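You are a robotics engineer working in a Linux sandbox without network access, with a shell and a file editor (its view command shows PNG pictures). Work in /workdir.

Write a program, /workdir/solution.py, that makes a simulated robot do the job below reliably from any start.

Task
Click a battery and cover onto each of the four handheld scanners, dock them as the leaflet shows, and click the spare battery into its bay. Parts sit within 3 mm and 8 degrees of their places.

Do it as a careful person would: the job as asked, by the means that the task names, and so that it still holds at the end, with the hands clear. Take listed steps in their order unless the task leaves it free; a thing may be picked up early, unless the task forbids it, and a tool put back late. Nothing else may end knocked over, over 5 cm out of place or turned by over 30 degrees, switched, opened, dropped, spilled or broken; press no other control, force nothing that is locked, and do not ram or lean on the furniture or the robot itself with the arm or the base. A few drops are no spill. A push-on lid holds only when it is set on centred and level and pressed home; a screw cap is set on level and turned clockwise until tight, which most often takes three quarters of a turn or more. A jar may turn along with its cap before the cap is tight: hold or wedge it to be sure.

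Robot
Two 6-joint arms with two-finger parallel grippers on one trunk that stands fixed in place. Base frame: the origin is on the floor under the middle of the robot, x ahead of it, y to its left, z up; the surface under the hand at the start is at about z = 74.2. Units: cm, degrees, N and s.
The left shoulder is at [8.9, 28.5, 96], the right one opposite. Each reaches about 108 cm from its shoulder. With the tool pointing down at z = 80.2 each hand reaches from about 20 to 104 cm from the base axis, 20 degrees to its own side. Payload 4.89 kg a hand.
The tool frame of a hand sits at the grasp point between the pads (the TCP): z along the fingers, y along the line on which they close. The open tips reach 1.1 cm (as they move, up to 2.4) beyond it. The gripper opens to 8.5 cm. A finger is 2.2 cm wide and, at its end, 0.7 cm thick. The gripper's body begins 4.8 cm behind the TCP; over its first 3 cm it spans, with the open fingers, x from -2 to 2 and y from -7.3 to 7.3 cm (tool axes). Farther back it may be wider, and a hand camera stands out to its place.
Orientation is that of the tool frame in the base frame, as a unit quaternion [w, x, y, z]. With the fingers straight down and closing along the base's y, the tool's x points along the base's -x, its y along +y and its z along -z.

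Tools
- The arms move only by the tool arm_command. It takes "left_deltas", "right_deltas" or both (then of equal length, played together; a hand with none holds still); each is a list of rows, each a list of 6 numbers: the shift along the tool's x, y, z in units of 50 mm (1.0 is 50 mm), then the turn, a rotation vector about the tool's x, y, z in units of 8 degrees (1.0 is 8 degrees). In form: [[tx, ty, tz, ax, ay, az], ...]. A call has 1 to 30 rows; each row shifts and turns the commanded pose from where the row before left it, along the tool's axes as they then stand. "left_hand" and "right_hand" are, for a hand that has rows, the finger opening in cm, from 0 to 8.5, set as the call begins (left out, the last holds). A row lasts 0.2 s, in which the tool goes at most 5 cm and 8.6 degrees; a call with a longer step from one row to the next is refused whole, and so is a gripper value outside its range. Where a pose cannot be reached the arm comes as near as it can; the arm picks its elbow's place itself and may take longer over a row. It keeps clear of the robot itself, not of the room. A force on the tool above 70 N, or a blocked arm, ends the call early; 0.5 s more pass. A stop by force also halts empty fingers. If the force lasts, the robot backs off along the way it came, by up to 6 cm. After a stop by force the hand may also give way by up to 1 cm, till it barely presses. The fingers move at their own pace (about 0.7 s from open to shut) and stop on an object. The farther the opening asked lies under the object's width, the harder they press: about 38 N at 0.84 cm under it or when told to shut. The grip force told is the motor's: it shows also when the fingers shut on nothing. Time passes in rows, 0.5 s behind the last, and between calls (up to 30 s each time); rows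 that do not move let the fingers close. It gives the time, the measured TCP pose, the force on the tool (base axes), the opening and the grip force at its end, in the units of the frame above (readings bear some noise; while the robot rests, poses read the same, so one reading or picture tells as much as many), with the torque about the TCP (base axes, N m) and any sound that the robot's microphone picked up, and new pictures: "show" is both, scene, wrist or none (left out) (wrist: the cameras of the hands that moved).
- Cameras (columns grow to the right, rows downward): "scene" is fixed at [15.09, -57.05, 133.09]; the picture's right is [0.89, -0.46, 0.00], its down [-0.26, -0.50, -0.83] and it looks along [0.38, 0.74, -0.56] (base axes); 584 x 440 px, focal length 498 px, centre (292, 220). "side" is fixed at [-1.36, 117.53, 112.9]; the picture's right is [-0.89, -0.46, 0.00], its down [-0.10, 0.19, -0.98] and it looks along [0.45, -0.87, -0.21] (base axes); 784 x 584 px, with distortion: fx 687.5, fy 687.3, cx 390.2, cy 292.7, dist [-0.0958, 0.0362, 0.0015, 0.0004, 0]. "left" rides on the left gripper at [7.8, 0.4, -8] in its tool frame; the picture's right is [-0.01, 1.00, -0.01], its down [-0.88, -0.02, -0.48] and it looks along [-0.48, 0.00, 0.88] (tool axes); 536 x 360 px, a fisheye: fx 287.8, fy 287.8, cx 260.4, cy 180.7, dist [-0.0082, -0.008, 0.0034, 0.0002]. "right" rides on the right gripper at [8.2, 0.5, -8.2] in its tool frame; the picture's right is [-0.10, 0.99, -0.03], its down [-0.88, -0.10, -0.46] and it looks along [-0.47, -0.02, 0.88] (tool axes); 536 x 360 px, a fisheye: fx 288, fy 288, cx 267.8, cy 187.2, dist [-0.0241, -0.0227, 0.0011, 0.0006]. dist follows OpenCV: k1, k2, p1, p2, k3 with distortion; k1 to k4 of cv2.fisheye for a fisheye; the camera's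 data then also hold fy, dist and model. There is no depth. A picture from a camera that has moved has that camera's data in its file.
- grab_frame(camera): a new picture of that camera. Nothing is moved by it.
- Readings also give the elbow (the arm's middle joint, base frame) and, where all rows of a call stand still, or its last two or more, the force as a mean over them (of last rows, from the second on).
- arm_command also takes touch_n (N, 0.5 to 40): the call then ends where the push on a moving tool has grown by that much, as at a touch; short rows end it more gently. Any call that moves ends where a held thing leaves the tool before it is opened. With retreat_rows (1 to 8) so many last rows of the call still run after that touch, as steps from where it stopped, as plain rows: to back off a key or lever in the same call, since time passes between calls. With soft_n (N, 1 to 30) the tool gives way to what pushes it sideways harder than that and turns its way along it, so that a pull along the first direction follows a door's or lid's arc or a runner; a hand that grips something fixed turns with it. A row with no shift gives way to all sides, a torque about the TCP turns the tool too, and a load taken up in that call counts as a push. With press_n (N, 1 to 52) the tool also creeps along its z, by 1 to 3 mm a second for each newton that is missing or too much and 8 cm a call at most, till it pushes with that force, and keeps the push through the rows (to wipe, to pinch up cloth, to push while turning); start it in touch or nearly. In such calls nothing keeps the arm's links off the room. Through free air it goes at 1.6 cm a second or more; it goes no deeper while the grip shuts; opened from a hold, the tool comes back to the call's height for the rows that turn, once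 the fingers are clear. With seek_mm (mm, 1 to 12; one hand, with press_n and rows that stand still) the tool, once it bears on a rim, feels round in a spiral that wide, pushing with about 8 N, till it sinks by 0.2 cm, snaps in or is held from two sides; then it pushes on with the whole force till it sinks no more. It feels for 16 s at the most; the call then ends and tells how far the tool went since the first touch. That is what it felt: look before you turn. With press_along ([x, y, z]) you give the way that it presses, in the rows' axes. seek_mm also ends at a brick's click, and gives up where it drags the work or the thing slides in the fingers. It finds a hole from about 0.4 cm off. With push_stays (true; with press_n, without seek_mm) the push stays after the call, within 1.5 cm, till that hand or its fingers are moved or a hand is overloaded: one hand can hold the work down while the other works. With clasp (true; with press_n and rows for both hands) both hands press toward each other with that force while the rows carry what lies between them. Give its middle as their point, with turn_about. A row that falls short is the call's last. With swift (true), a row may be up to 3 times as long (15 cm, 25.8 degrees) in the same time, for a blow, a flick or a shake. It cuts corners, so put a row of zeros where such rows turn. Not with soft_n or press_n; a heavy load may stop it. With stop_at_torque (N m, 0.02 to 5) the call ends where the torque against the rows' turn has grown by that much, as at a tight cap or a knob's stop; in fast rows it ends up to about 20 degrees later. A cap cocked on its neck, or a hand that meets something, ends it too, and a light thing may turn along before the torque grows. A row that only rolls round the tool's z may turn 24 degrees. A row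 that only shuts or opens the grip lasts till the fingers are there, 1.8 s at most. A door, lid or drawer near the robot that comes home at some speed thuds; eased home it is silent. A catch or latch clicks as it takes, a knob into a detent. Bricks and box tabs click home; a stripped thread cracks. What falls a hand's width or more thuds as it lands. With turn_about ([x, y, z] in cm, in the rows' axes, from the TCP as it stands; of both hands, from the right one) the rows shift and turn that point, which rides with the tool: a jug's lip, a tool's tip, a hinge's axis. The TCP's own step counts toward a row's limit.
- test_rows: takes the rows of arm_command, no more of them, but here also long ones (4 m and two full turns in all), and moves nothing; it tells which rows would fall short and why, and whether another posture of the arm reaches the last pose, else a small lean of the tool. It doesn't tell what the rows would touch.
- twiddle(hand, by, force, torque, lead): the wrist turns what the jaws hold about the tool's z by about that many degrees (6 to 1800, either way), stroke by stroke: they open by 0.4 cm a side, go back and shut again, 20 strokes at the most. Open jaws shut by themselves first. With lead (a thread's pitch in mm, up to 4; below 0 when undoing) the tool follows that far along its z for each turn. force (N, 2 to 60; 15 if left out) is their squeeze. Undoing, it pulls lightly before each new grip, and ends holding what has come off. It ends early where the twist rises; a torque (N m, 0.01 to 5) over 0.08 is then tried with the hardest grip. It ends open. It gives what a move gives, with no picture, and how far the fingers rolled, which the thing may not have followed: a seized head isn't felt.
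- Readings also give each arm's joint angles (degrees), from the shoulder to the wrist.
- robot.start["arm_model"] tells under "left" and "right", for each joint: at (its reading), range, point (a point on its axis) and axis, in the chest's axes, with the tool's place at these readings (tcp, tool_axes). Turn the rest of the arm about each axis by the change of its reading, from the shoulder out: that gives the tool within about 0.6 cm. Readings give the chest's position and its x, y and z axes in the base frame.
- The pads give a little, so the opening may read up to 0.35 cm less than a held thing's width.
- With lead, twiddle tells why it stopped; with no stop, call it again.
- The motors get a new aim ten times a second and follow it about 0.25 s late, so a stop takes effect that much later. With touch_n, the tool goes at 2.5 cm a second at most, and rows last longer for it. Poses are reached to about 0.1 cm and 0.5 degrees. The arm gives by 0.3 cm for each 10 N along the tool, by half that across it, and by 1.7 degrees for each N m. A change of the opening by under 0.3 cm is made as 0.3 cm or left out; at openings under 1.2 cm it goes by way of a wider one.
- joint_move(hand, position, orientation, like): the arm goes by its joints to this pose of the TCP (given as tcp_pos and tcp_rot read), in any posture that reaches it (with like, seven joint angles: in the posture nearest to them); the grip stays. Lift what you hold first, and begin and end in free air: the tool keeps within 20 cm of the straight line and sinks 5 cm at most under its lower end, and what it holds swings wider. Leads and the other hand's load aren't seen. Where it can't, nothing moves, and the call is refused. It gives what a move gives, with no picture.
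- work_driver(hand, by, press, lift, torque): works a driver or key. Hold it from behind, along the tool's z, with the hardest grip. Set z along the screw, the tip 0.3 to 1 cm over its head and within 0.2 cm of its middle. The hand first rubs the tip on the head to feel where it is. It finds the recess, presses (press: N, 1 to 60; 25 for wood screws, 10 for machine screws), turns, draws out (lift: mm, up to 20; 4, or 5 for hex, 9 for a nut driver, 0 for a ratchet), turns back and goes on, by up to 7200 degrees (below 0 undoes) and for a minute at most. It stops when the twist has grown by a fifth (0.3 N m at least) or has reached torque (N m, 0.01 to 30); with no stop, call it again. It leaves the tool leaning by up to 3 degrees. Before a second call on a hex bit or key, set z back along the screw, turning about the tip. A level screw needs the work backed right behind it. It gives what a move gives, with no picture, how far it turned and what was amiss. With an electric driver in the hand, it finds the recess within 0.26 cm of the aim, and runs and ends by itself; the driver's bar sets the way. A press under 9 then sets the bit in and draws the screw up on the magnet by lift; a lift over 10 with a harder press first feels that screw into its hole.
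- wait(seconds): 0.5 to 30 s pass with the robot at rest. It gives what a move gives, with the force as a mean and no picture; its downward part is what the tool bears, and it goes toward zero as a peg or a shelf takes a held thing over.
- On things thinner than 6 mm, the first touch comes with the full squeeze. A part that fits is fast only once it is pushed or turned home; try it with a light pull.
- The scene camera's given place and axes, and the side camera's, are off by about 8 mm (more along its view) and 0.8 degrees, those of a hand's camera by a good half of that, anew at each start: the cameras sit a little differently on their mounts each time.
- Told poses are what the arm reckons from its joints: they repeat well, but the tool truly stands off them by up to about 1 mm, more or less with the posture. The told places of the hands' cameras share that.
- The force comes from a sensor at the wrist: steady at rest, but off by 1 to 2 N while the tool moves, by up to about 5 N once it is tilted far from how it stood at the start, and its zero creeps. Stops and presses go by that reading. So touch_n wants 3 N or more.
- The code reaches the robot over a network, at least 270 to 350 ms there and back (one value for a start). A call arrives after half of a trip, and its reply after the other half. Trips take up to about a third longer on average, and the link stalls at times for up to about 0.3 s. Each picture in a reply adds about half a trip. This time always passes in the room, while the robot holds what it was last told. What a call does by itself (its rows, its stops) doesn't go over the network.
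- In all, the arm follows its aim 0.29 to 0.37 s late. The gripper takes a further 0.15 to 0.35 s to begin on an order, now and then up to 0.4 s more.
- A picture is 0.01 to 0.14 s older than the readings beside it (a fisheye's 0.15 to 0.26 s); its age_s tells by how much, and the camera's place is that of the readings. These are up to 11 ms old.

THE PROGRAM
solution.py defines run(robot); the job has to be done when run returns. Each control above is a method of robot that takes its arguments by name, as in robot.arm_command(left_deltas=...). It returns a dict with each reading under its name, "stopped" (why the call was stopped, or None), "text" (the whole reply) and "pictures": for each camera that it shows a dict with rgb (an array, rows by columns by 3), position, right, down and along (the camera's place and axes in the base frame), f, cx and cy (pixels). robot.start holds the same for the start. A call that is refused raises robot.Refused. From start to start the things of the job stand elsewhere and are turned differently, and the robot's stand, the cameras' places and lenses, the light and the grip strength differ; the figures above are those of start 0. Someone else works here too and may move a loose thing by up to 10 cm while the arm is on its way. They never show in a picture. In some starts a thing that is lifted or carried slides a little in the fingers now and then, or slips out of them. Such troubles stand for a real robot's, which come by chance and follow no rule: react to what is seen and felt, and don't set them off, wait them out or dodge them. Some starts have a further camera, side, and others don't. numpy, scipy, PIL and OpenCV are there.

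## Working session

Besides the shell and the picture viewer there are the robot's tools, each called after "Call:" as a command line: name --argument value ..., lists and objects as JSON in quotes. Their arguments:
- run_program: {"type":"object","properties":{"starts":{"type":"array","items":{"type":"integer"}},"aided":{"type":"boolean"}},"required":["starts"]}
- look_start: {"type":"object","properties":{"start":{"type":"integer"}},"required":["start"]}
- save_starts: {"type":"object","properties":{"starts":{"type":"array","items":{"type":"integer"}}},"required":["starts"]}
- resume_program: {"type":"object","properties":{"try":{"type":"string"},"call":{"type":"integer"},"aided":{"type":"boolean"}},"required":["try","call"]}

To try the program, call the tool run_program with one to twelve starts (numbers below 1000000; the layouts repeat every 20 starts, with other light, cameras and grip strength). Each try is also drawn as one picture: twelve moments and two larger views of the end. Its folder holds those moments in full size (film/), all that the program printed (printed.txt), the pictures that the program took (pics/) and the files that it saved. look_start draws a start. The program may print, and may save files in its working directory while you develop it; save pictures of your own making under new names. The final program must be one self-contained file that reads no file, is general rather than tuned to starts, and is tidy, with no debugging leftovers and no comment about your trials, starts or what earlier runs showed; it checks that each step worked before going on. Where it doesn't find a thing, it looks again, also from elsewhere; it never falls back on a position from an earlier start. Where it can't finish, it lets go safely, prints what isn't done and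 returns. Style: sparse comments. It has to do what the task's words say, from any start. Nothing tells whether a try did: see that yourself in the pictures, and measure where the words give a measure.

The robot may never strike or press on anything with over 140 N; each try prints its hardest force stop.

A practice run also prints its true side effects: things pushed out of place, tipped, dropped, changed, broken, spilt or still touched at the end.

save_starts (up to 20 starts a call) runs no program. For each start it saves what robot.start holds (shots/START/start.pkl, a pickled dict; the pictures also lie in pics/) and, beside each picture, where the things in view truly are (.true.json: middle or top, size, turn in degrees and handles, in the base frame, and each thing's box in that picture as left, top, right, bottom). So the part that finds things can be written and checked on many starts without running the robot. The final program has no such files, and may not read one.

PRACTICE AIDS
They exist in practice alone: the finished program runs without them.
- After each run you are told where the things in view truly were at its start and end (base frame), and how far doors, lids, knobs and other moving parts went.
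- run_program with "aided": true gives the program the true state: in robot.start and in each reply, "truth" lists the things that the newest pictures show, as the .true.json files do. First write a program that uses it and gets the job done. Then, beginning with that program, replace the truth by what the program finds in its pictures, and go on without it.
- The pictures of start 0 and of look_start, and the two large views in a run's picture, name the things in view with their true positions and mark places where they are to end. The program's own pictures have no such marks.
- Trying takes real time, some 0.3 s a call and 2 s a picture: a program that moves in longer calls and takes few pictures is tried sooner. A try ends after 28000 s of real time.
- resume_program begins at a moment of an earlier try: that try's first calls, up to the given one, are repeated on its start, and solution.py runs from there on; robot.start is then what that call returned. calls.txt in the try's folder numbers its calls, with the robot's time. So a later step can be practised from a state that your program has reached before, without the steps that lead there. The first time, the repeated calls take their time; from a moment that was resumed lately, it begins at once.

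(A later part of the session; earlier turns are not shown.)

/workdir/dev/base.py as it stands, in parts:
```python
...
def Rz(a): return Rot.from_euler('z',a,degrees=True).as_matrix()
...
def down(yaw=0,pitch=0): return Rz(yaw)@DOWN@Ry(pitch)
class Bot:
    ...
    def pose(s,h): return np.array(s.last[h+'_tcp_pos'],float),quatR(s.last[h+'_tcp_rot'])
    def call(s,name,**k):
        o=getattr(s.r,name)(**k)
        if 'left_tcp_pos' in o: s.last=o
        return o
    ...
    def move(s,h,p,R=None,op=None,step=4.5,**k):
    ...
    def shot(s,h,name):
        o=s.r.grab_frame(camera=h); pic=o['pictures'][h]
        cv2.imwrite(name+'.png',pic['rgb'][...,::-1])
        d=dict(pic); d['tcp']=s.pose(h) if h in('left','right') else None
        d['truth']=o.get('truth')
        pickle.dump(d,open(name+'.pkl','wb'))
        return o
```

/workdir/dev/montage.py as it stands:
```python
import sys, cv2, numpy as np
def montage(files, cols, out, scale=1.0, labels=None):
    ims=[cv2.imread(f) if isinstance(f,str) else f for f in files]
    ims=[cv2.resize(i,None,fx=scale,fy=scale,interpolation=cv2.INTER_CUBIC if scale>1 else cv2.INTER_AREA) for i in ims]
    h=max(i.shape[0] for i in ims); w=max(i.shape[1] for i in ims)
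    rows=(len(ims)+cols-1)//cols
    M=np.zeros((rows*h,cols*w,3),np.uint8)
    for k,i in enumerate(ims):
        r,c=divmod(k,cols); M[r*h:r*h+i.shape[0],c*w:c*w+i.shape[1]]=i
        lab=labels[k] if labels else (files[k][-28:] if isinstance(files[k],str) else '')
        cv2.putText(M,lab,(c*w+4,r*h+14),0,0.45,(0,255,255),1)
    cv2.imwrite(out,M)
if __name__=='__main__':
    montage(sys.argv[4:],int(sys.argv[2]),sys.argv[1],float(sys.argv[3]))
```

View /workdir/runs/002_start0/film.png

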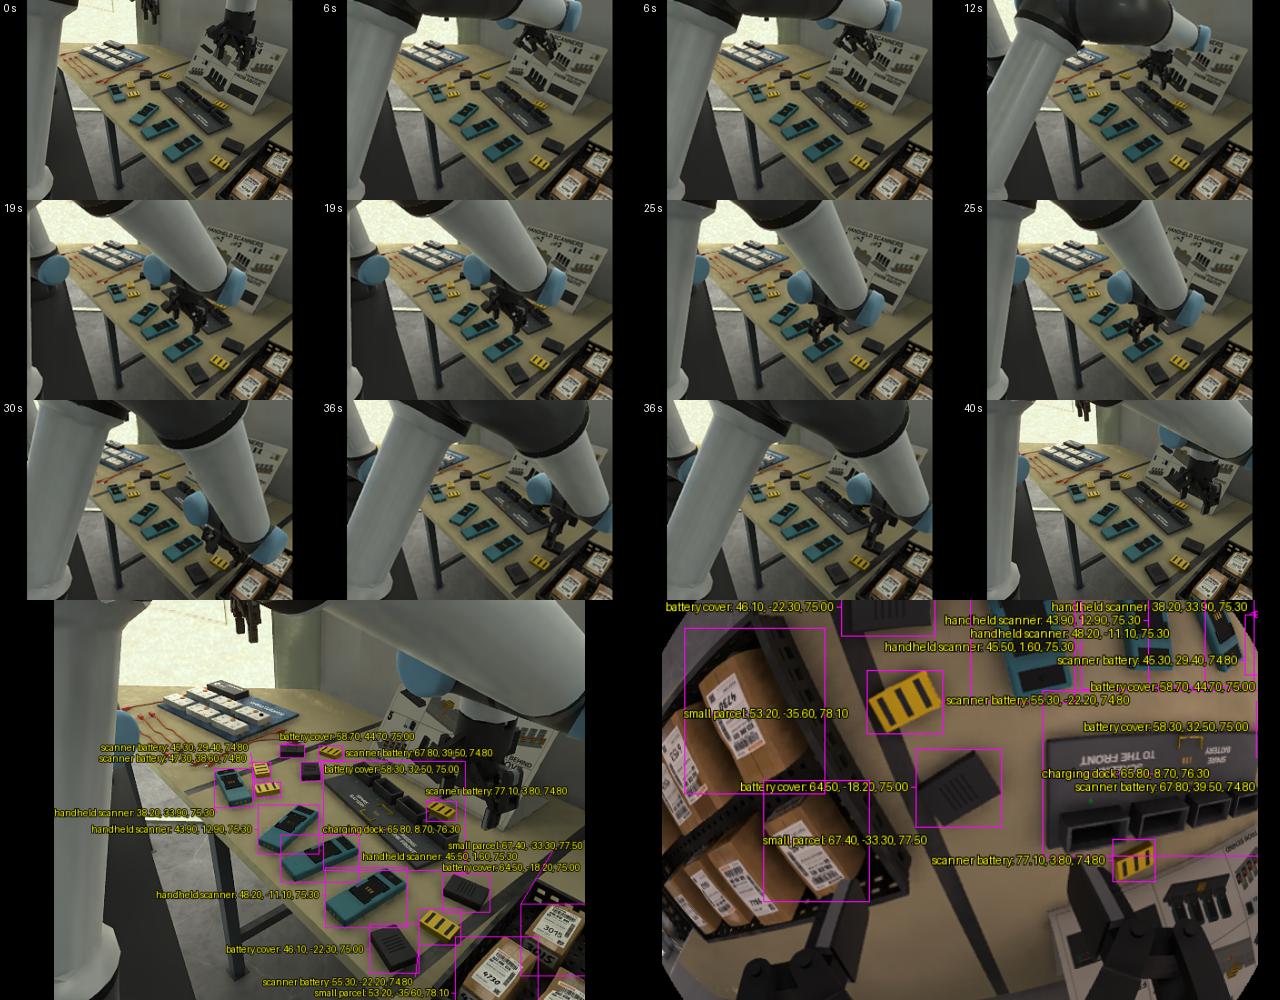

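```bash
cd /workdir; cat > dev/cam0.py <<'E'
import numpy as np, cv2, pickle
from base import *
class Cam:
    def __init__(s,pic):
        s.rgb=pic['rgb']; s.p=np.array(pic['position'],float)
        R=np.c_[pic['right'],pic['down'],pic['along']]; u,_,v=np.linalg.svd(R); s.R=u@v
        s.f=np.array([pic['f'],pic.get('fy',pic['f'])]); s.c=np.array([pic['cx'],pic['cy']]); s.k=pic.get('dist'); s.model=pic.get('model')
    def project(s,P):
        q=(np.asarray(P,float)-s.p)@s.R
        if s.model=='fisheye':
            r=np.hypot(q[...,0],q[...,1])+1e-12; t=np.arctan2(r,q[...,2]); t2=t*t; k=s.k
            d=t*(1+t2*(k[0]+t2*(k[1]+t2*(k[2]+t2*k[3]))))
            return q[...,:2]*(d/r)[...,None]*s.f+s.c
        x=q[...,:2]/q[...,2:]
        if s.model=='radial':
            k=s.k; r2=(x**2).sum(-1,keepdims=True); a,b=x[...,:1],x[...,1:]
            x=x*(1+r2*(k[0]+r2*(k[1]+r2*k[4])))+np.concatenate([2*k[2]*a*b+k[3]*(r2+2*a*a),k[2]*(r2+2*b*b)+2*k[3]*a*b],-1)
        return x*s.f+s.c
    def ray(s,uv):
        x=(np.asarray(uv,float)-s.c)/s.f
        if s.model=='fisheye':
            d=np.linalg.norm(x,axis=-1)+1e-12; t=d.copy(); k=s.k
            for _ in range(20):
                t2=t*t; t=d/(1+t2*(k[0]+t2*(k[1]+t2*(k[2]+t2*k[3]))))
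            q=np.concatenate([x*(np.sin(t)/d)[...,None],np.cos(t)[...,None]],-1)
        else:
            q=np.concatenate([x,np.ones_like(x[...,:1])],-1); q/=np.linalg.norm(q,axis=-1,keepdims=True)
        return q@s.R.T
    def plane(s,o,ex,ey,xr,yr,ppc):
        xs=np.arange(xr[0],xr[1],1/ppc); ys=np.arange(yr[1],yr[0],-1/ppc)
        P=np.array(o)+xs[None,:,None]*np.array(ex)+ys[:,None,None]*np.array(ey)
        uv=s.project(P).astype(np.float32)
        return cv2.remap(s.rgb,uv[...,0],uv[...,1],cv2.INTER_CUBIC)
def tri(obs):
    A=np.zeros((3,3));b=np.zeros(3)
    for c,uv in obs:
        d=c.ray(uv); M=np.eye(3)-np.outer(d,d); A+=M; b+=M@c.p
    return np.linalg.solve(A,b)
def load(f): return Cam(pickle.load(open(f,'rb')))
E
python3 - <<'E'
import sys; sys.path.insert(0,'dev')
from cam0 import *
np.set_printoptions(precision=2,suppress=True)
c1=load('runs/002_start0/leaf1.pkl');c2=load('runs/002_start0/leaf2.pkl');c3=load('runs/002_start0/leaf3.pkl')
pts={'br':[(334,167),(1222-911,207),(205,840-612)],'bl':[(778,87),(1704-911,103),(704,703-612)],'tr':[(402,493),(1291-911,580),None],'tl':[(835,405),(1793-911,456),None]}
P={}
for k,v in pts.items():
    P[k]=tri([(c,np.array(u)/1.7) for c,u in zip((c1,c2,c3),v) if u]); print(k,P[k])
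ex=P['br']-P['bl'];print(np.linalg.norm(ex));ex/=np.linalg.norm(ex);ey=P['tr']-P['br'];print(np.linalg.norm(ey),ey);ey-=ex*(ex@ey);ey/=np.linalg.norm(ey)
im=c3.plane(P['bl'],ex,ey,(-1,40),(-1,30),40)
cv2.imwrite('tmp/m1.png',cv2.convertScaleAbs(im[...,::-1],alpha=1.7))
E
```

```text
br [84.69 -8.   74.19]
bl [76.57 33.8  73.81]
tr [100.59  -5.23 100.23]
tl [ 89.54  34.86 100.77]
42.5855424230176
30.63389791239196 [15.89  2.77 26.04]
```

View /workdir/tmp/m1.png

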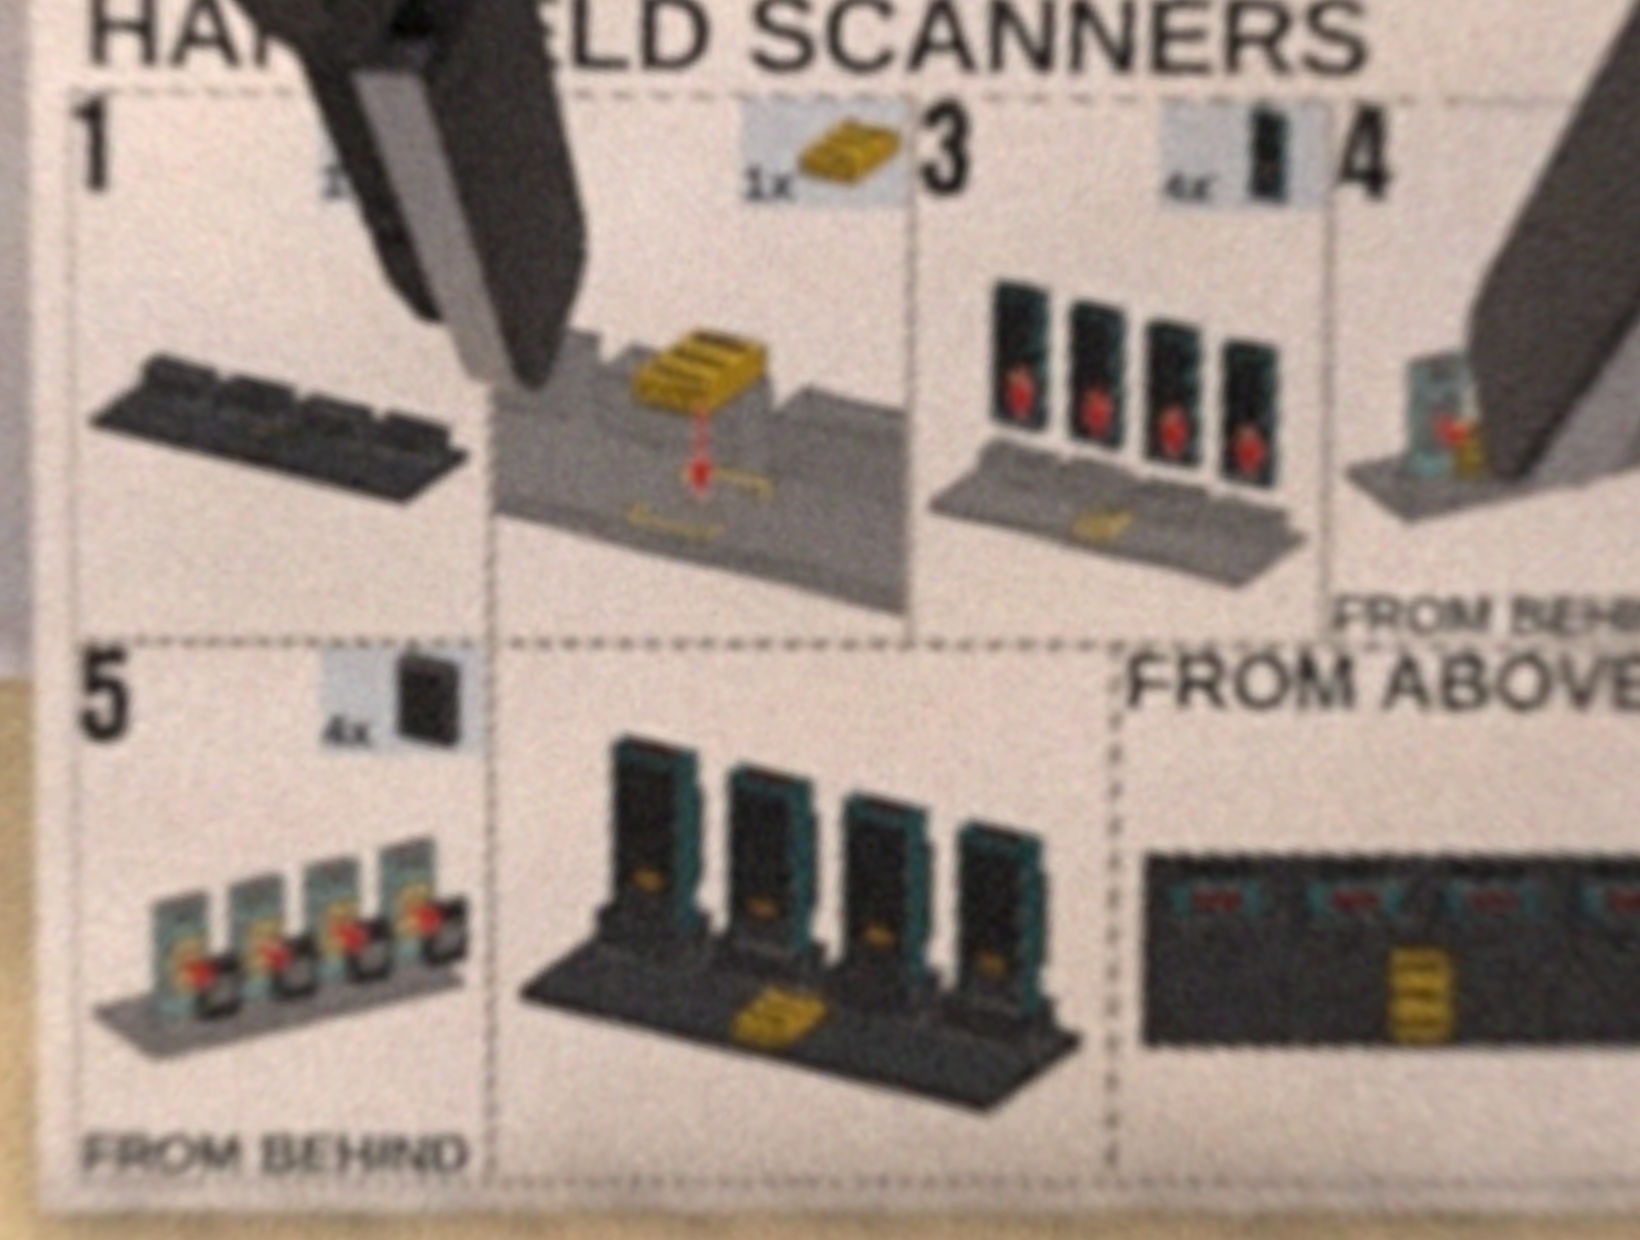

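```bash
cd /workdir; cat > dev/ex2.py <<'E'
def run(robot):
    b=Bot(robot)
    T=robot.start['truth']
    print(type(T), T if not isinstance(T,list) else T[:1])
    def view(h,name,tgt,yaw,pitch,dist):
        R=down(yaw,pitch)
        cam=np.array([8,0,-8.]); al=np.array([-.43,0,.9])
        p=np.array(tgt)-R@(cam+al*dist)
        o=b.move(h,p,R); o=b.call('wait',seconds=0.5); b.shot(h,name); print(name,p.round(1),b.pose(h)[0])
    b.move('right',[45,-40,105])
    h='left'
    k=0
    b.move(h,[55,20,100])
    D=[69.1,14.1,76]
    for tgt,yaw,pitch,dist in [(D,0,0,26),(D,45,0,22),(D,90,0,24),(D,135,15,24),(D,90,20,22),(D,0,25,22),(D,-45,25,22),(D,-90,0,24),(D,-135,20,24),(D,-90,25,22),
          ([66,14,76],0,0,15),([70,5,77],0,20,17),([70,23,77],0,20,17),([72,10,78],0,25,14),([72,10,78],-90,20,15),([66,14,76],-90,0,16)]:
        view(h,'d%02d'%k,tgt,yaw,pitch,dist); k+=1
    b.move(h,[55,20,92],down(0,0))
    S=[47.4,24.0,76.5];k=0
    for tgt,yaw,pitch,dist in [(S,0,0,15),(S,0,25,15),(S,0,-20,17),(S,90,-20,17),(S,90,25,15),(S,150,20,16),(S,45,0,16),(S,-90,-20,17),(S,-90,20,15),(S,-170,20,16),(S,-170,-15,18)]:
        view(h,'s%02d'%k,tgt,yaw,pitch,dist); k+=1
    b.move(h,[50,38,88],down(-90,0))
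    S=[51,39,75.5];k=0
    for tgt,yaw,pitch,dist in [(S,-90,0,16),(S,-45,20,15),(S,0,-20,17),(S,0,25,15),(S,45,0,16),(S,90,-20,17),(S,135,20,16)]:
        view(h,'b%02d'%k,tgt,yaw,pitch,dist); k+=1
    b.move(h,[62,30,92],down(0,0))
    b.move(h,[58,-2,92],down(0,0))
    b.move(h,[47,44,80],down(0,0)) if 0 else 0
    b.move(h,[62,30,92],down(0,0))
    b.move(h,[62,31,80],down(0,0))
    for op in (8.5,6,4,2,0):
        b.call('arm_command',left_deltas=[[0]*6]*4,left_hand=op); b.shot(h,'f%d'%op); print(op,b.last['left_opening'])
    b.move(h,[62,30,92],down(0,0),op=8.5)
E
cat dev/base.py dev/ex2.py > solution.py
```

```text
(no output)
```

Call:
run_program --starts '[11]' --aided true

```text
start 11: the program ran to its end; ended at 179 s after 121 calls; force stops 0; side effects: none; picture: runs/004_start11/film.png
truly, at the start (base frame, cm): charging dock middle [69.1, 14.1, 76.9], turned -86.0 degrees; handheld scanner middle [47.4, 24.0, 75.9], turned -97.0 degrees; handheld scanner middle [49.1, 14.4, 75.9], turned -99.0 degrees; handheld scanner middle [50.1, 2.0, 75.9], turned -94.0 degrees; handheld scanner middle [51.8, -7.8, 75.9], turned -71.0 degrees; scanner battery middle [45.2, 35.3, 75.5], turned 0.0 degrees; scanner battery middle [55.5, 33.5, 75.5], turned 107.0 degrees; scanner battery middle [55.3, -15.3, 75.5], turned -156.0 degrees; scanner battery middle [79.7, -19.0, 75.5], turned -93.0 degrees; scanner battery middle [77.7, 36.8, 75.5], turned -7.0 degrees; battery cover middle [47.2, -18.4, 75.7], turned -1.0 degrees; battery cover middle [71.1, 39.0, 75.7], turned -6.0 degrees; battery cover middle [64.2, -16.7, 75.7], turned 5.0 degrees; battery cover middle [53.5, 45.5, 75.7], turned 132.0 degrees; small parcel middle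 [58.2, -30.6, 78.8], turned -92.0 degrees; small parcel middle [58.1, -38.7, 79.4], turned -91.0 degrees
truly, at the end (base frame, cm): charging dock middle [69.1, 14.1, 76.9], turned -86.0 degrees; handheld scanner middle [47.4, 24.0, 75.9], turned -97.0 degrees; handheld scanner middle [49.1, 14.4, 75.9], turned -99.0 degrees; handheld scanner middle [50.1, 2.0, 75.9], turned -94.0 degrees; handheld scanner middle [51.8, -7.8, 75.9], turned -71.0 degrees; scanner battery middle [45.2, 35.3, 75.5], turned 0.0 degrees; scanner battery middle [55.5, 33.5, 75.5], turned 107.0 degrees; scanner battery middle [55.3, -15.3, 75.5], turned -156.0 degrees; scanner battery middle [79.7, -19.0, 75.5], turned -93.0 degrees; scanner battery middle [77.7, 36.8, 75.5], turned -7.0 degrees; battery cover middle [47.2, -18.4, 75.7], turned -1.0 degrees; battery cover middle [71.1, 39.0, 75.7], turned -6.0 degrees; battery cover middle [64.2, -16.7, 75.7], turned 5.0 degrees; battery cover middle [53.5, 45.5, 75.7], turned 132.0 degrees; orange plug middle [72.2, 47.6, 75.4], turned -122.0 degrees; orange lead middle [59.9, 53.1, 75.2]
<class 'list'> [{'name': 'charging dock', 'centre': [69.1, 14.1, 76.9], 'size': [36.0, 12.6, 4.2], 'yaw': -86.0, 'tilt': 0, 'foot_top_z': [74.8, 79.0]}]
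d00 [65.9 14.1 91.4] [65.97 14.08 91.41]
d01 [68.1 13.1 87.8] [68.05 12.92 87.86]
d02 [69.1 11.8 89.6] [69.11 11.77 89.55]
d03 [68.2 15.  89.7] [68.22 15.03 89.71]
d04 [69.1 16.8 87.6] [69.06 16.8  87.61]
d05 [72.8 14.1 87.3] [72.8  14.09 87.28]
d06 [71.7 11.5 87.3] [71.73 11.57 87.39]
d07 [69.1 16.4 89.6] [69.06 16.35 89.54]
d08 [67.4 12.4 89.6] [67.36 12.43 89.63]
d09 [69.1 10.4 87.3] [69.09 10.4  87.3 ]
d10 [67.6 14.  81.5] [67.56 14.03 81.49]
d11 [73.1  5.  83.6] [73.07  5.02 83.59]
d12 [73.1 23.  83.6] [73.2  23.02 83.69]
d13 [75.7 10.  81.3] [75.77 10.08 81.26]
d14 [72.   6.7 82.6] [71.97  6.56 82.57]
d15 [66.  12.9 82.4] [65.97 12.83 82.44]
s00 [48.9 24.  82. ] [48.96 23.99 82.06]
s01 [51.1 24.  80.8] [51.14 24.02 80.91]
s02 [45.6 24.  83.6] [45.57 23.92 83.53]
s03 [47.4 22.2 83.6] [47.35 22.19 83.62]
s04 [47.4 27.7 80.8] [47.44 27.72 80.79]
s05 [44.6 25.6 82.1] [44.56 25.58 82.2 ]
s06 [48.2 24.8 82.9] [48.21 24.81 82.83]
s07 [47.4 25.8 83.6] [47.38 25.87 83.66]
s08 [47.4 20.7 81.1] [47.41 20.65 81.18]
s09 [44.2 23.4 82.1] [44.2  23.47 82.09]
s10 [49.2 24.3 84.5] [49.23 24.26 84.48]
b00 [51.  37.9 81.9] [51.03 37.87 81.92]
b01 [53.4 36.6 80.1] [53.3  36.64 80.15]
b02 [49.2 39.  82.6] [49.13 38.98 82.56]
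b03 [54.7 39.  79.8] [54.77 38.97 79.85]
b04 [51.8 39.8 81.9] [51.77 39.81 81.89]
b05 [51.  37.2 82.6] [51.03 37.2  82.59]
b06 [48.7 41.3 81.1] [48.72 41.24 81.11]
8.5 8.52
6 6.04
4 4.04
2 2.04
0 0.0
```

```bash
cd /workdir/runs/004_start11; python3 ../../dev/montage.py ../../tmp/m1.png 4 0.9 d??.png;  python3 ../../dev/montage.py ../../tmp/m2.png 4 0.9 s??.png b0?.png f?.png
```

```text
(no output)
```

View /workdir/tmp/m1.png

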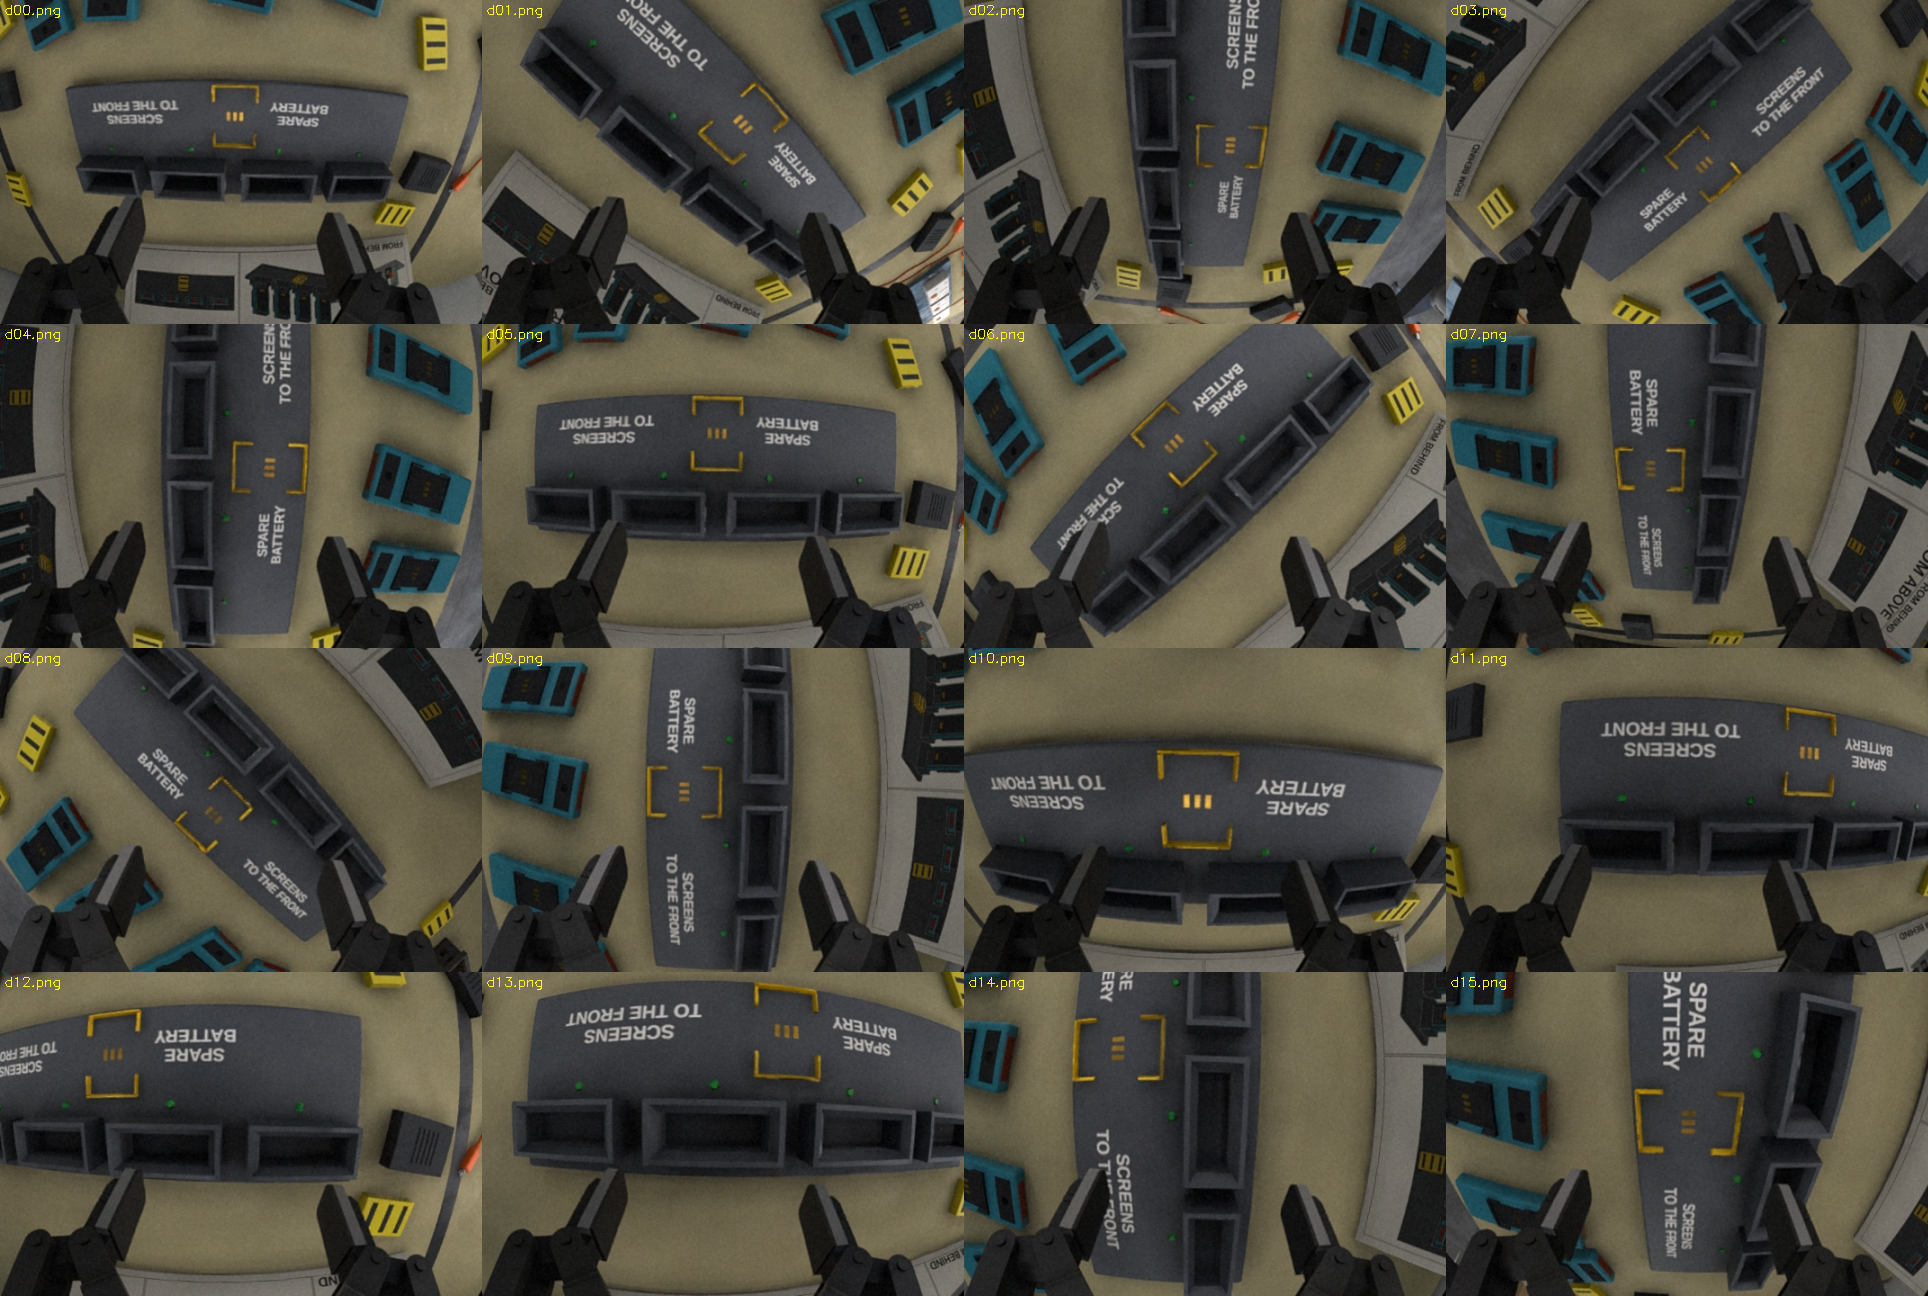

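View /workdir/tmp/m2.png

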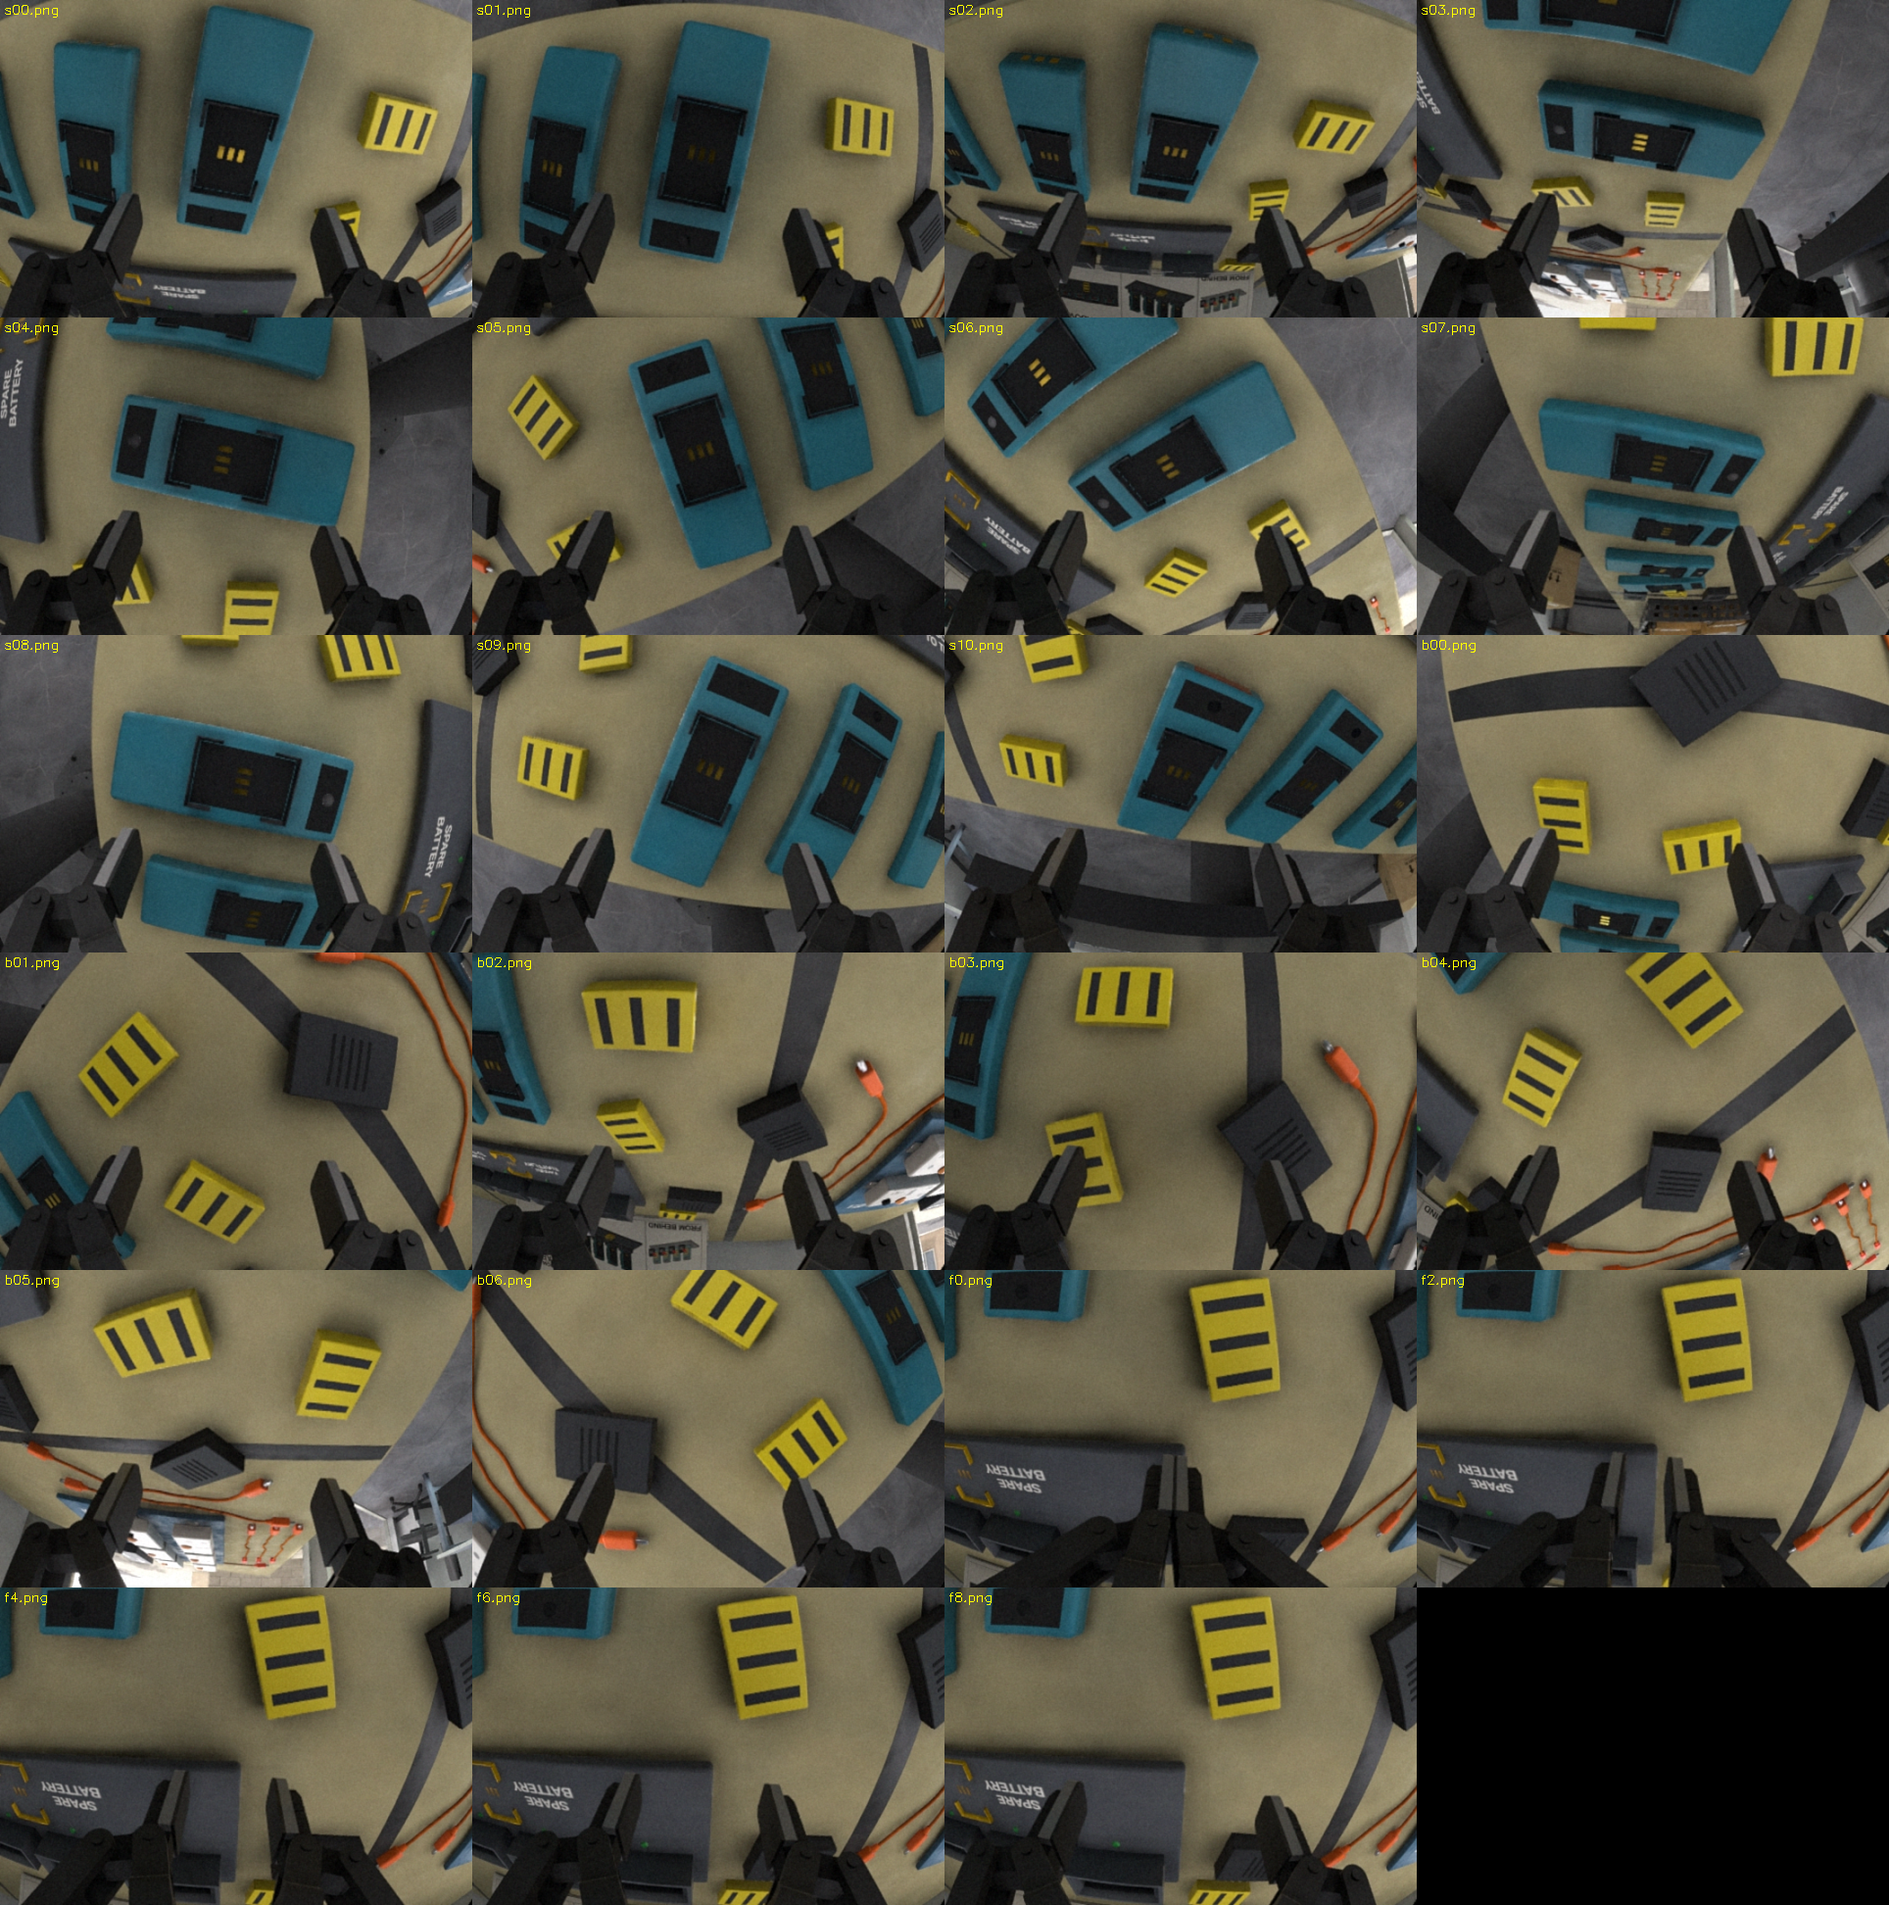

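```bash
cd /workdir; cat > dev/calib0.py <<'E'
import sys,glob; sys.path.insert(0,'dev')
from cam0 import *
from scipy.optimize import least_squares
np.set_printoptions(precision=3,suppress=True,linewidth=180)
fs=sorted(glob.glob('runs/004_start11/d??.pkl'))
cams=[load(f) for f in fs]
base=[(c.p.copy(),c.R.copy()) for c in cams]
o=np.array([69.1,14.1,75.8]); Rd=Rz(-86); ex,ey=Rd[:,0],Rd[:,1]
ppc=15; XR=(-19,19); YR=(-8,8)
def apply(x):
    for c,(p,R) in zip(cams,base):
        c.p=p+R@x[:3]; c.R=R@Rot.from_rotvec(x[3:6]).as_matrix()
pts=np.array([(-8,-2),(-6,-2),(-4,-2),(-8,-3.5),(-6,-3.5),(-4,-3.5),(5.5,-3.5),(8,-2),(10,-2),(12,-2),(8,-3.5),(10,-3.5),(13,-3.5),(0,-2.8)])
x=np.zeros(6)
for it in range(4):
    ims=[cv2.cvtColor(c.plane(o,ex,ey,XR,YR,ppc),cv2.COLOR_RGB2GRAY).astype(np.float32) for c in cams]
    ref=ims[5] if it==0 else ims[5]
    obs=[]
    for j,(a,b) in enumerate(pts):
        u=int(round((a-XR[0])*ppc)); v=int(round((YR[1]-b)*ppc)); w=18; S=22 if it==0 else 8
        T=ref[v-w:v+w+1,u-w:u+w+1]
        for i,im in enumerate(ims):
            r=cv2.matchTemplate(im[v-w-S:v+w+S+1,u-w-S:u+w+S+1],T,cv2.TM_CCOEFF_NORMED)
            _,m,_,(px,py)=cv2.minMaxLoc(r)
            if m<0.85 or not(0<px<2*S and 0<py<2*S): continue
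            dx=0.5*(r[py,px-1]-r[py,px+1])/(r[py,px-1]+r[py,px+1]-2*m); dy=0.5*(r[py-1,px]-r[py+1,px])/(r[py-1,px]+r[py+1,px]-2*m)
            P=o+ex*(a+(px+dx-S)/ppc)+ey*(b-(py+dy-S)/ppc)
            obs.append((i,j,cams[i].project(P)))
    P0=np.array([o+ex*a+ey*b for a,b in pts])
    def res(y):
        apply(y); P=y[6:].reshape(-1,3)
        return np.concatenate([cams[i].project(P[j])-uv for i,j,uv in obs])
    r=least_squares(res,np.r_[x,P0.ravel()],loss='soft_l1',f_scale=0.5); x=r.x[:6]; apply(x); P=r.x[6:].reshape(-1,3)
    o[2]=np.median(P[:,2])
    print(len(obs),x[:3],np.degrees(x[3:]),np.sqrt(np.mean(r.fun**2)),P[:,2])
e=r.fun.reshape(-1,2)
for i in range(len(cams)): 
    m=[k for k,ob in enumerate(obs) if ob[0]==i]; print(i,len(m),e[m].mean(0),e[m].std(0))
np.save('tmp/he11.npy',x)
for z in (o[2],79.0):
    oo=o.copy(); oo[2]=z
    ims=np.array([c.plane(oo,ex,ey,XR,YR,45) for c in cams])
    cv2.imwrite('tmp/dock_%d.png'%z,cv2.convertScaleAbs(np.median(ims,0)[...,::-1],alpha=2))
E
python3 dev/calib0.py; ls tmp
```

```text
205 [ 0.187 -0.056 -0.029] [-0.088  0.004  0.147] 0.17974881788496355 [76.362 76.368 76.361 76.364 76.369 76.364 76.369 76.368 76.367 76.379 76.373 76.369 76.382 76.341]
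204 [ 0.183 -0.061 -0.03 ] [-0.101  0.01   0.144] 0.17207235921296746 [76.366 76.368 76.365 76.363 76.368 76.364 76.368 76.37  76.369 76.377 76.369 76.367 76.381 76.34 ]
204 [ 0.183 -0.062 -0.03 ] [-0.102  0.011  0.144] 0.17211396723872804 [76.366 76.368 76.365 76.363 76.368 76.364 76.368 76.37  76.368 76.377 76.369 76.367 76.381 76.34 ]
204 [ 0.183 -0.062 -0.03 ] [-0.102  0.011  0.144] 0.1721221053046695 [76.366 76.368 76.365 76.363 76.368 76.364 76.368 76.37  76.368 76.377 76.369 76.367 76.381 76.34 ]
0 14 [0.092 0.017] [0.019 0.045]
1 13 [-0.031 -0.031] [0.041 0.044]
2 12 [0.297 0.148] [0.037 0.022]
3 14 [-0.004  0.106] [0.117 0.076]
4 12 [0.164 0.063] [0.031 0.036]
5 14 [0.139 0.023] [0.045 0.058]
6 10 [ 0.195 -0.09 ] [0.067 0.054]
7 14 [-0.212  0.115] [0.102 0.048]
8 13 [ 0.047 -0.137] [0.053 0.056]
9 14 [ 0.087 -0.074] [0.066 0.047]
10 14 [-0.096 -0.024] [0.149 0.036]
11 14 [-0.136  0.119] [0.027 0.057]
12 13 [-0.38  -0.022] [0.272 0.036]
13 14 [-0.358  0.03 ] [0.164 0.047]
14 8 [ 0.009 -0.124] [0.044 0.104]
15 11 [ 0.168 -0.216] [0.023 0.08 ]
dock_76.png
dock_79.png
he11.npy
m1.png
m2.png
```

```bash
cd /workdir; cat > dev/meas.py <<'E'
import sys,glob; sys.path.insert(0,'dev')
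from cam0 import *
x=np.load('tmp/he11.npy')
def ld(f):
    c=load(f); c.p=c.p+c.R@x[:3]; c.R=c.R@Rot.from_rotvec(x[3:6]).as_matrix(); return c
def grid(im,XR,YR,ppc,step=1):
    im=im.copy()
    for a in np.arange(np.ceil(XR[0]),XR[1],step):
        u=int(round((a-XR[0])*ppc)); cv2.line(im,(u,0),(u,12),(0,0,255),1); cv2.putText(im,'%g'%a,(u-8,26),0,0.4,(0,0,255),1)
        for b in np.arange(np.ceil(YR[0]),YR[1],step):
            v=int(round((YR[1]-b)*ppc)); cv2.circle(im,(u,v),1,(0,0,255),-1)
    for b in np.arange(np.ceil(YR[0]),YR[1],step):
        v=int(round((YR[1]-b)*ppc)); cv2.putText(im,'%g'%b,(2,v+4),0,0.4,(0,0,255),1)
    return im
def rect(pat,o,yaw,XR,YR,ppc,gain=2,med=True):
    R=Rz(yaw); cs=[ld(f) for f in sorted(glob.glob(pat))]
    ims=np.array([c.plane(o,R[:,0],R[:,1],XR,YR,ppc) for c in cs]).astype(float)
    ims[ims.sum(-1)==0]=np.nan
    im=np.nanmedian(ims,0) if med else np.nanmean(ims,0)
    return grid(cv2.convertScaleAbs(np.nan_to_num(im)[...,::-1],alpha=gain),XR,YR,ppc)
if __name__=='__main__':
    a=rect('runs/004_start11/d??.pkl',[69.1,14.1,76.37],-86,(-19,19),(-7,7),48)
    b=rect('runs/004_start11/d??.pkl',[69.1,14.1,78.97],-86,(-19,19),(-7,7),48,3)
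    cv2.imwrite('tmp/m1.png',np.vstack([a,b]))
    L=[rect('runs/004_start11/s??.pkl',[47.4,24,z],-97,(-4,4),(-8.5,8.5),60,2.5) for z in (76.4,76.6,76.8,77.0)]
    cv2.imwrite('tmp/m2.png',np.hstack(L))
E
python3 dev/meas.py
```

```text
(no output)
```

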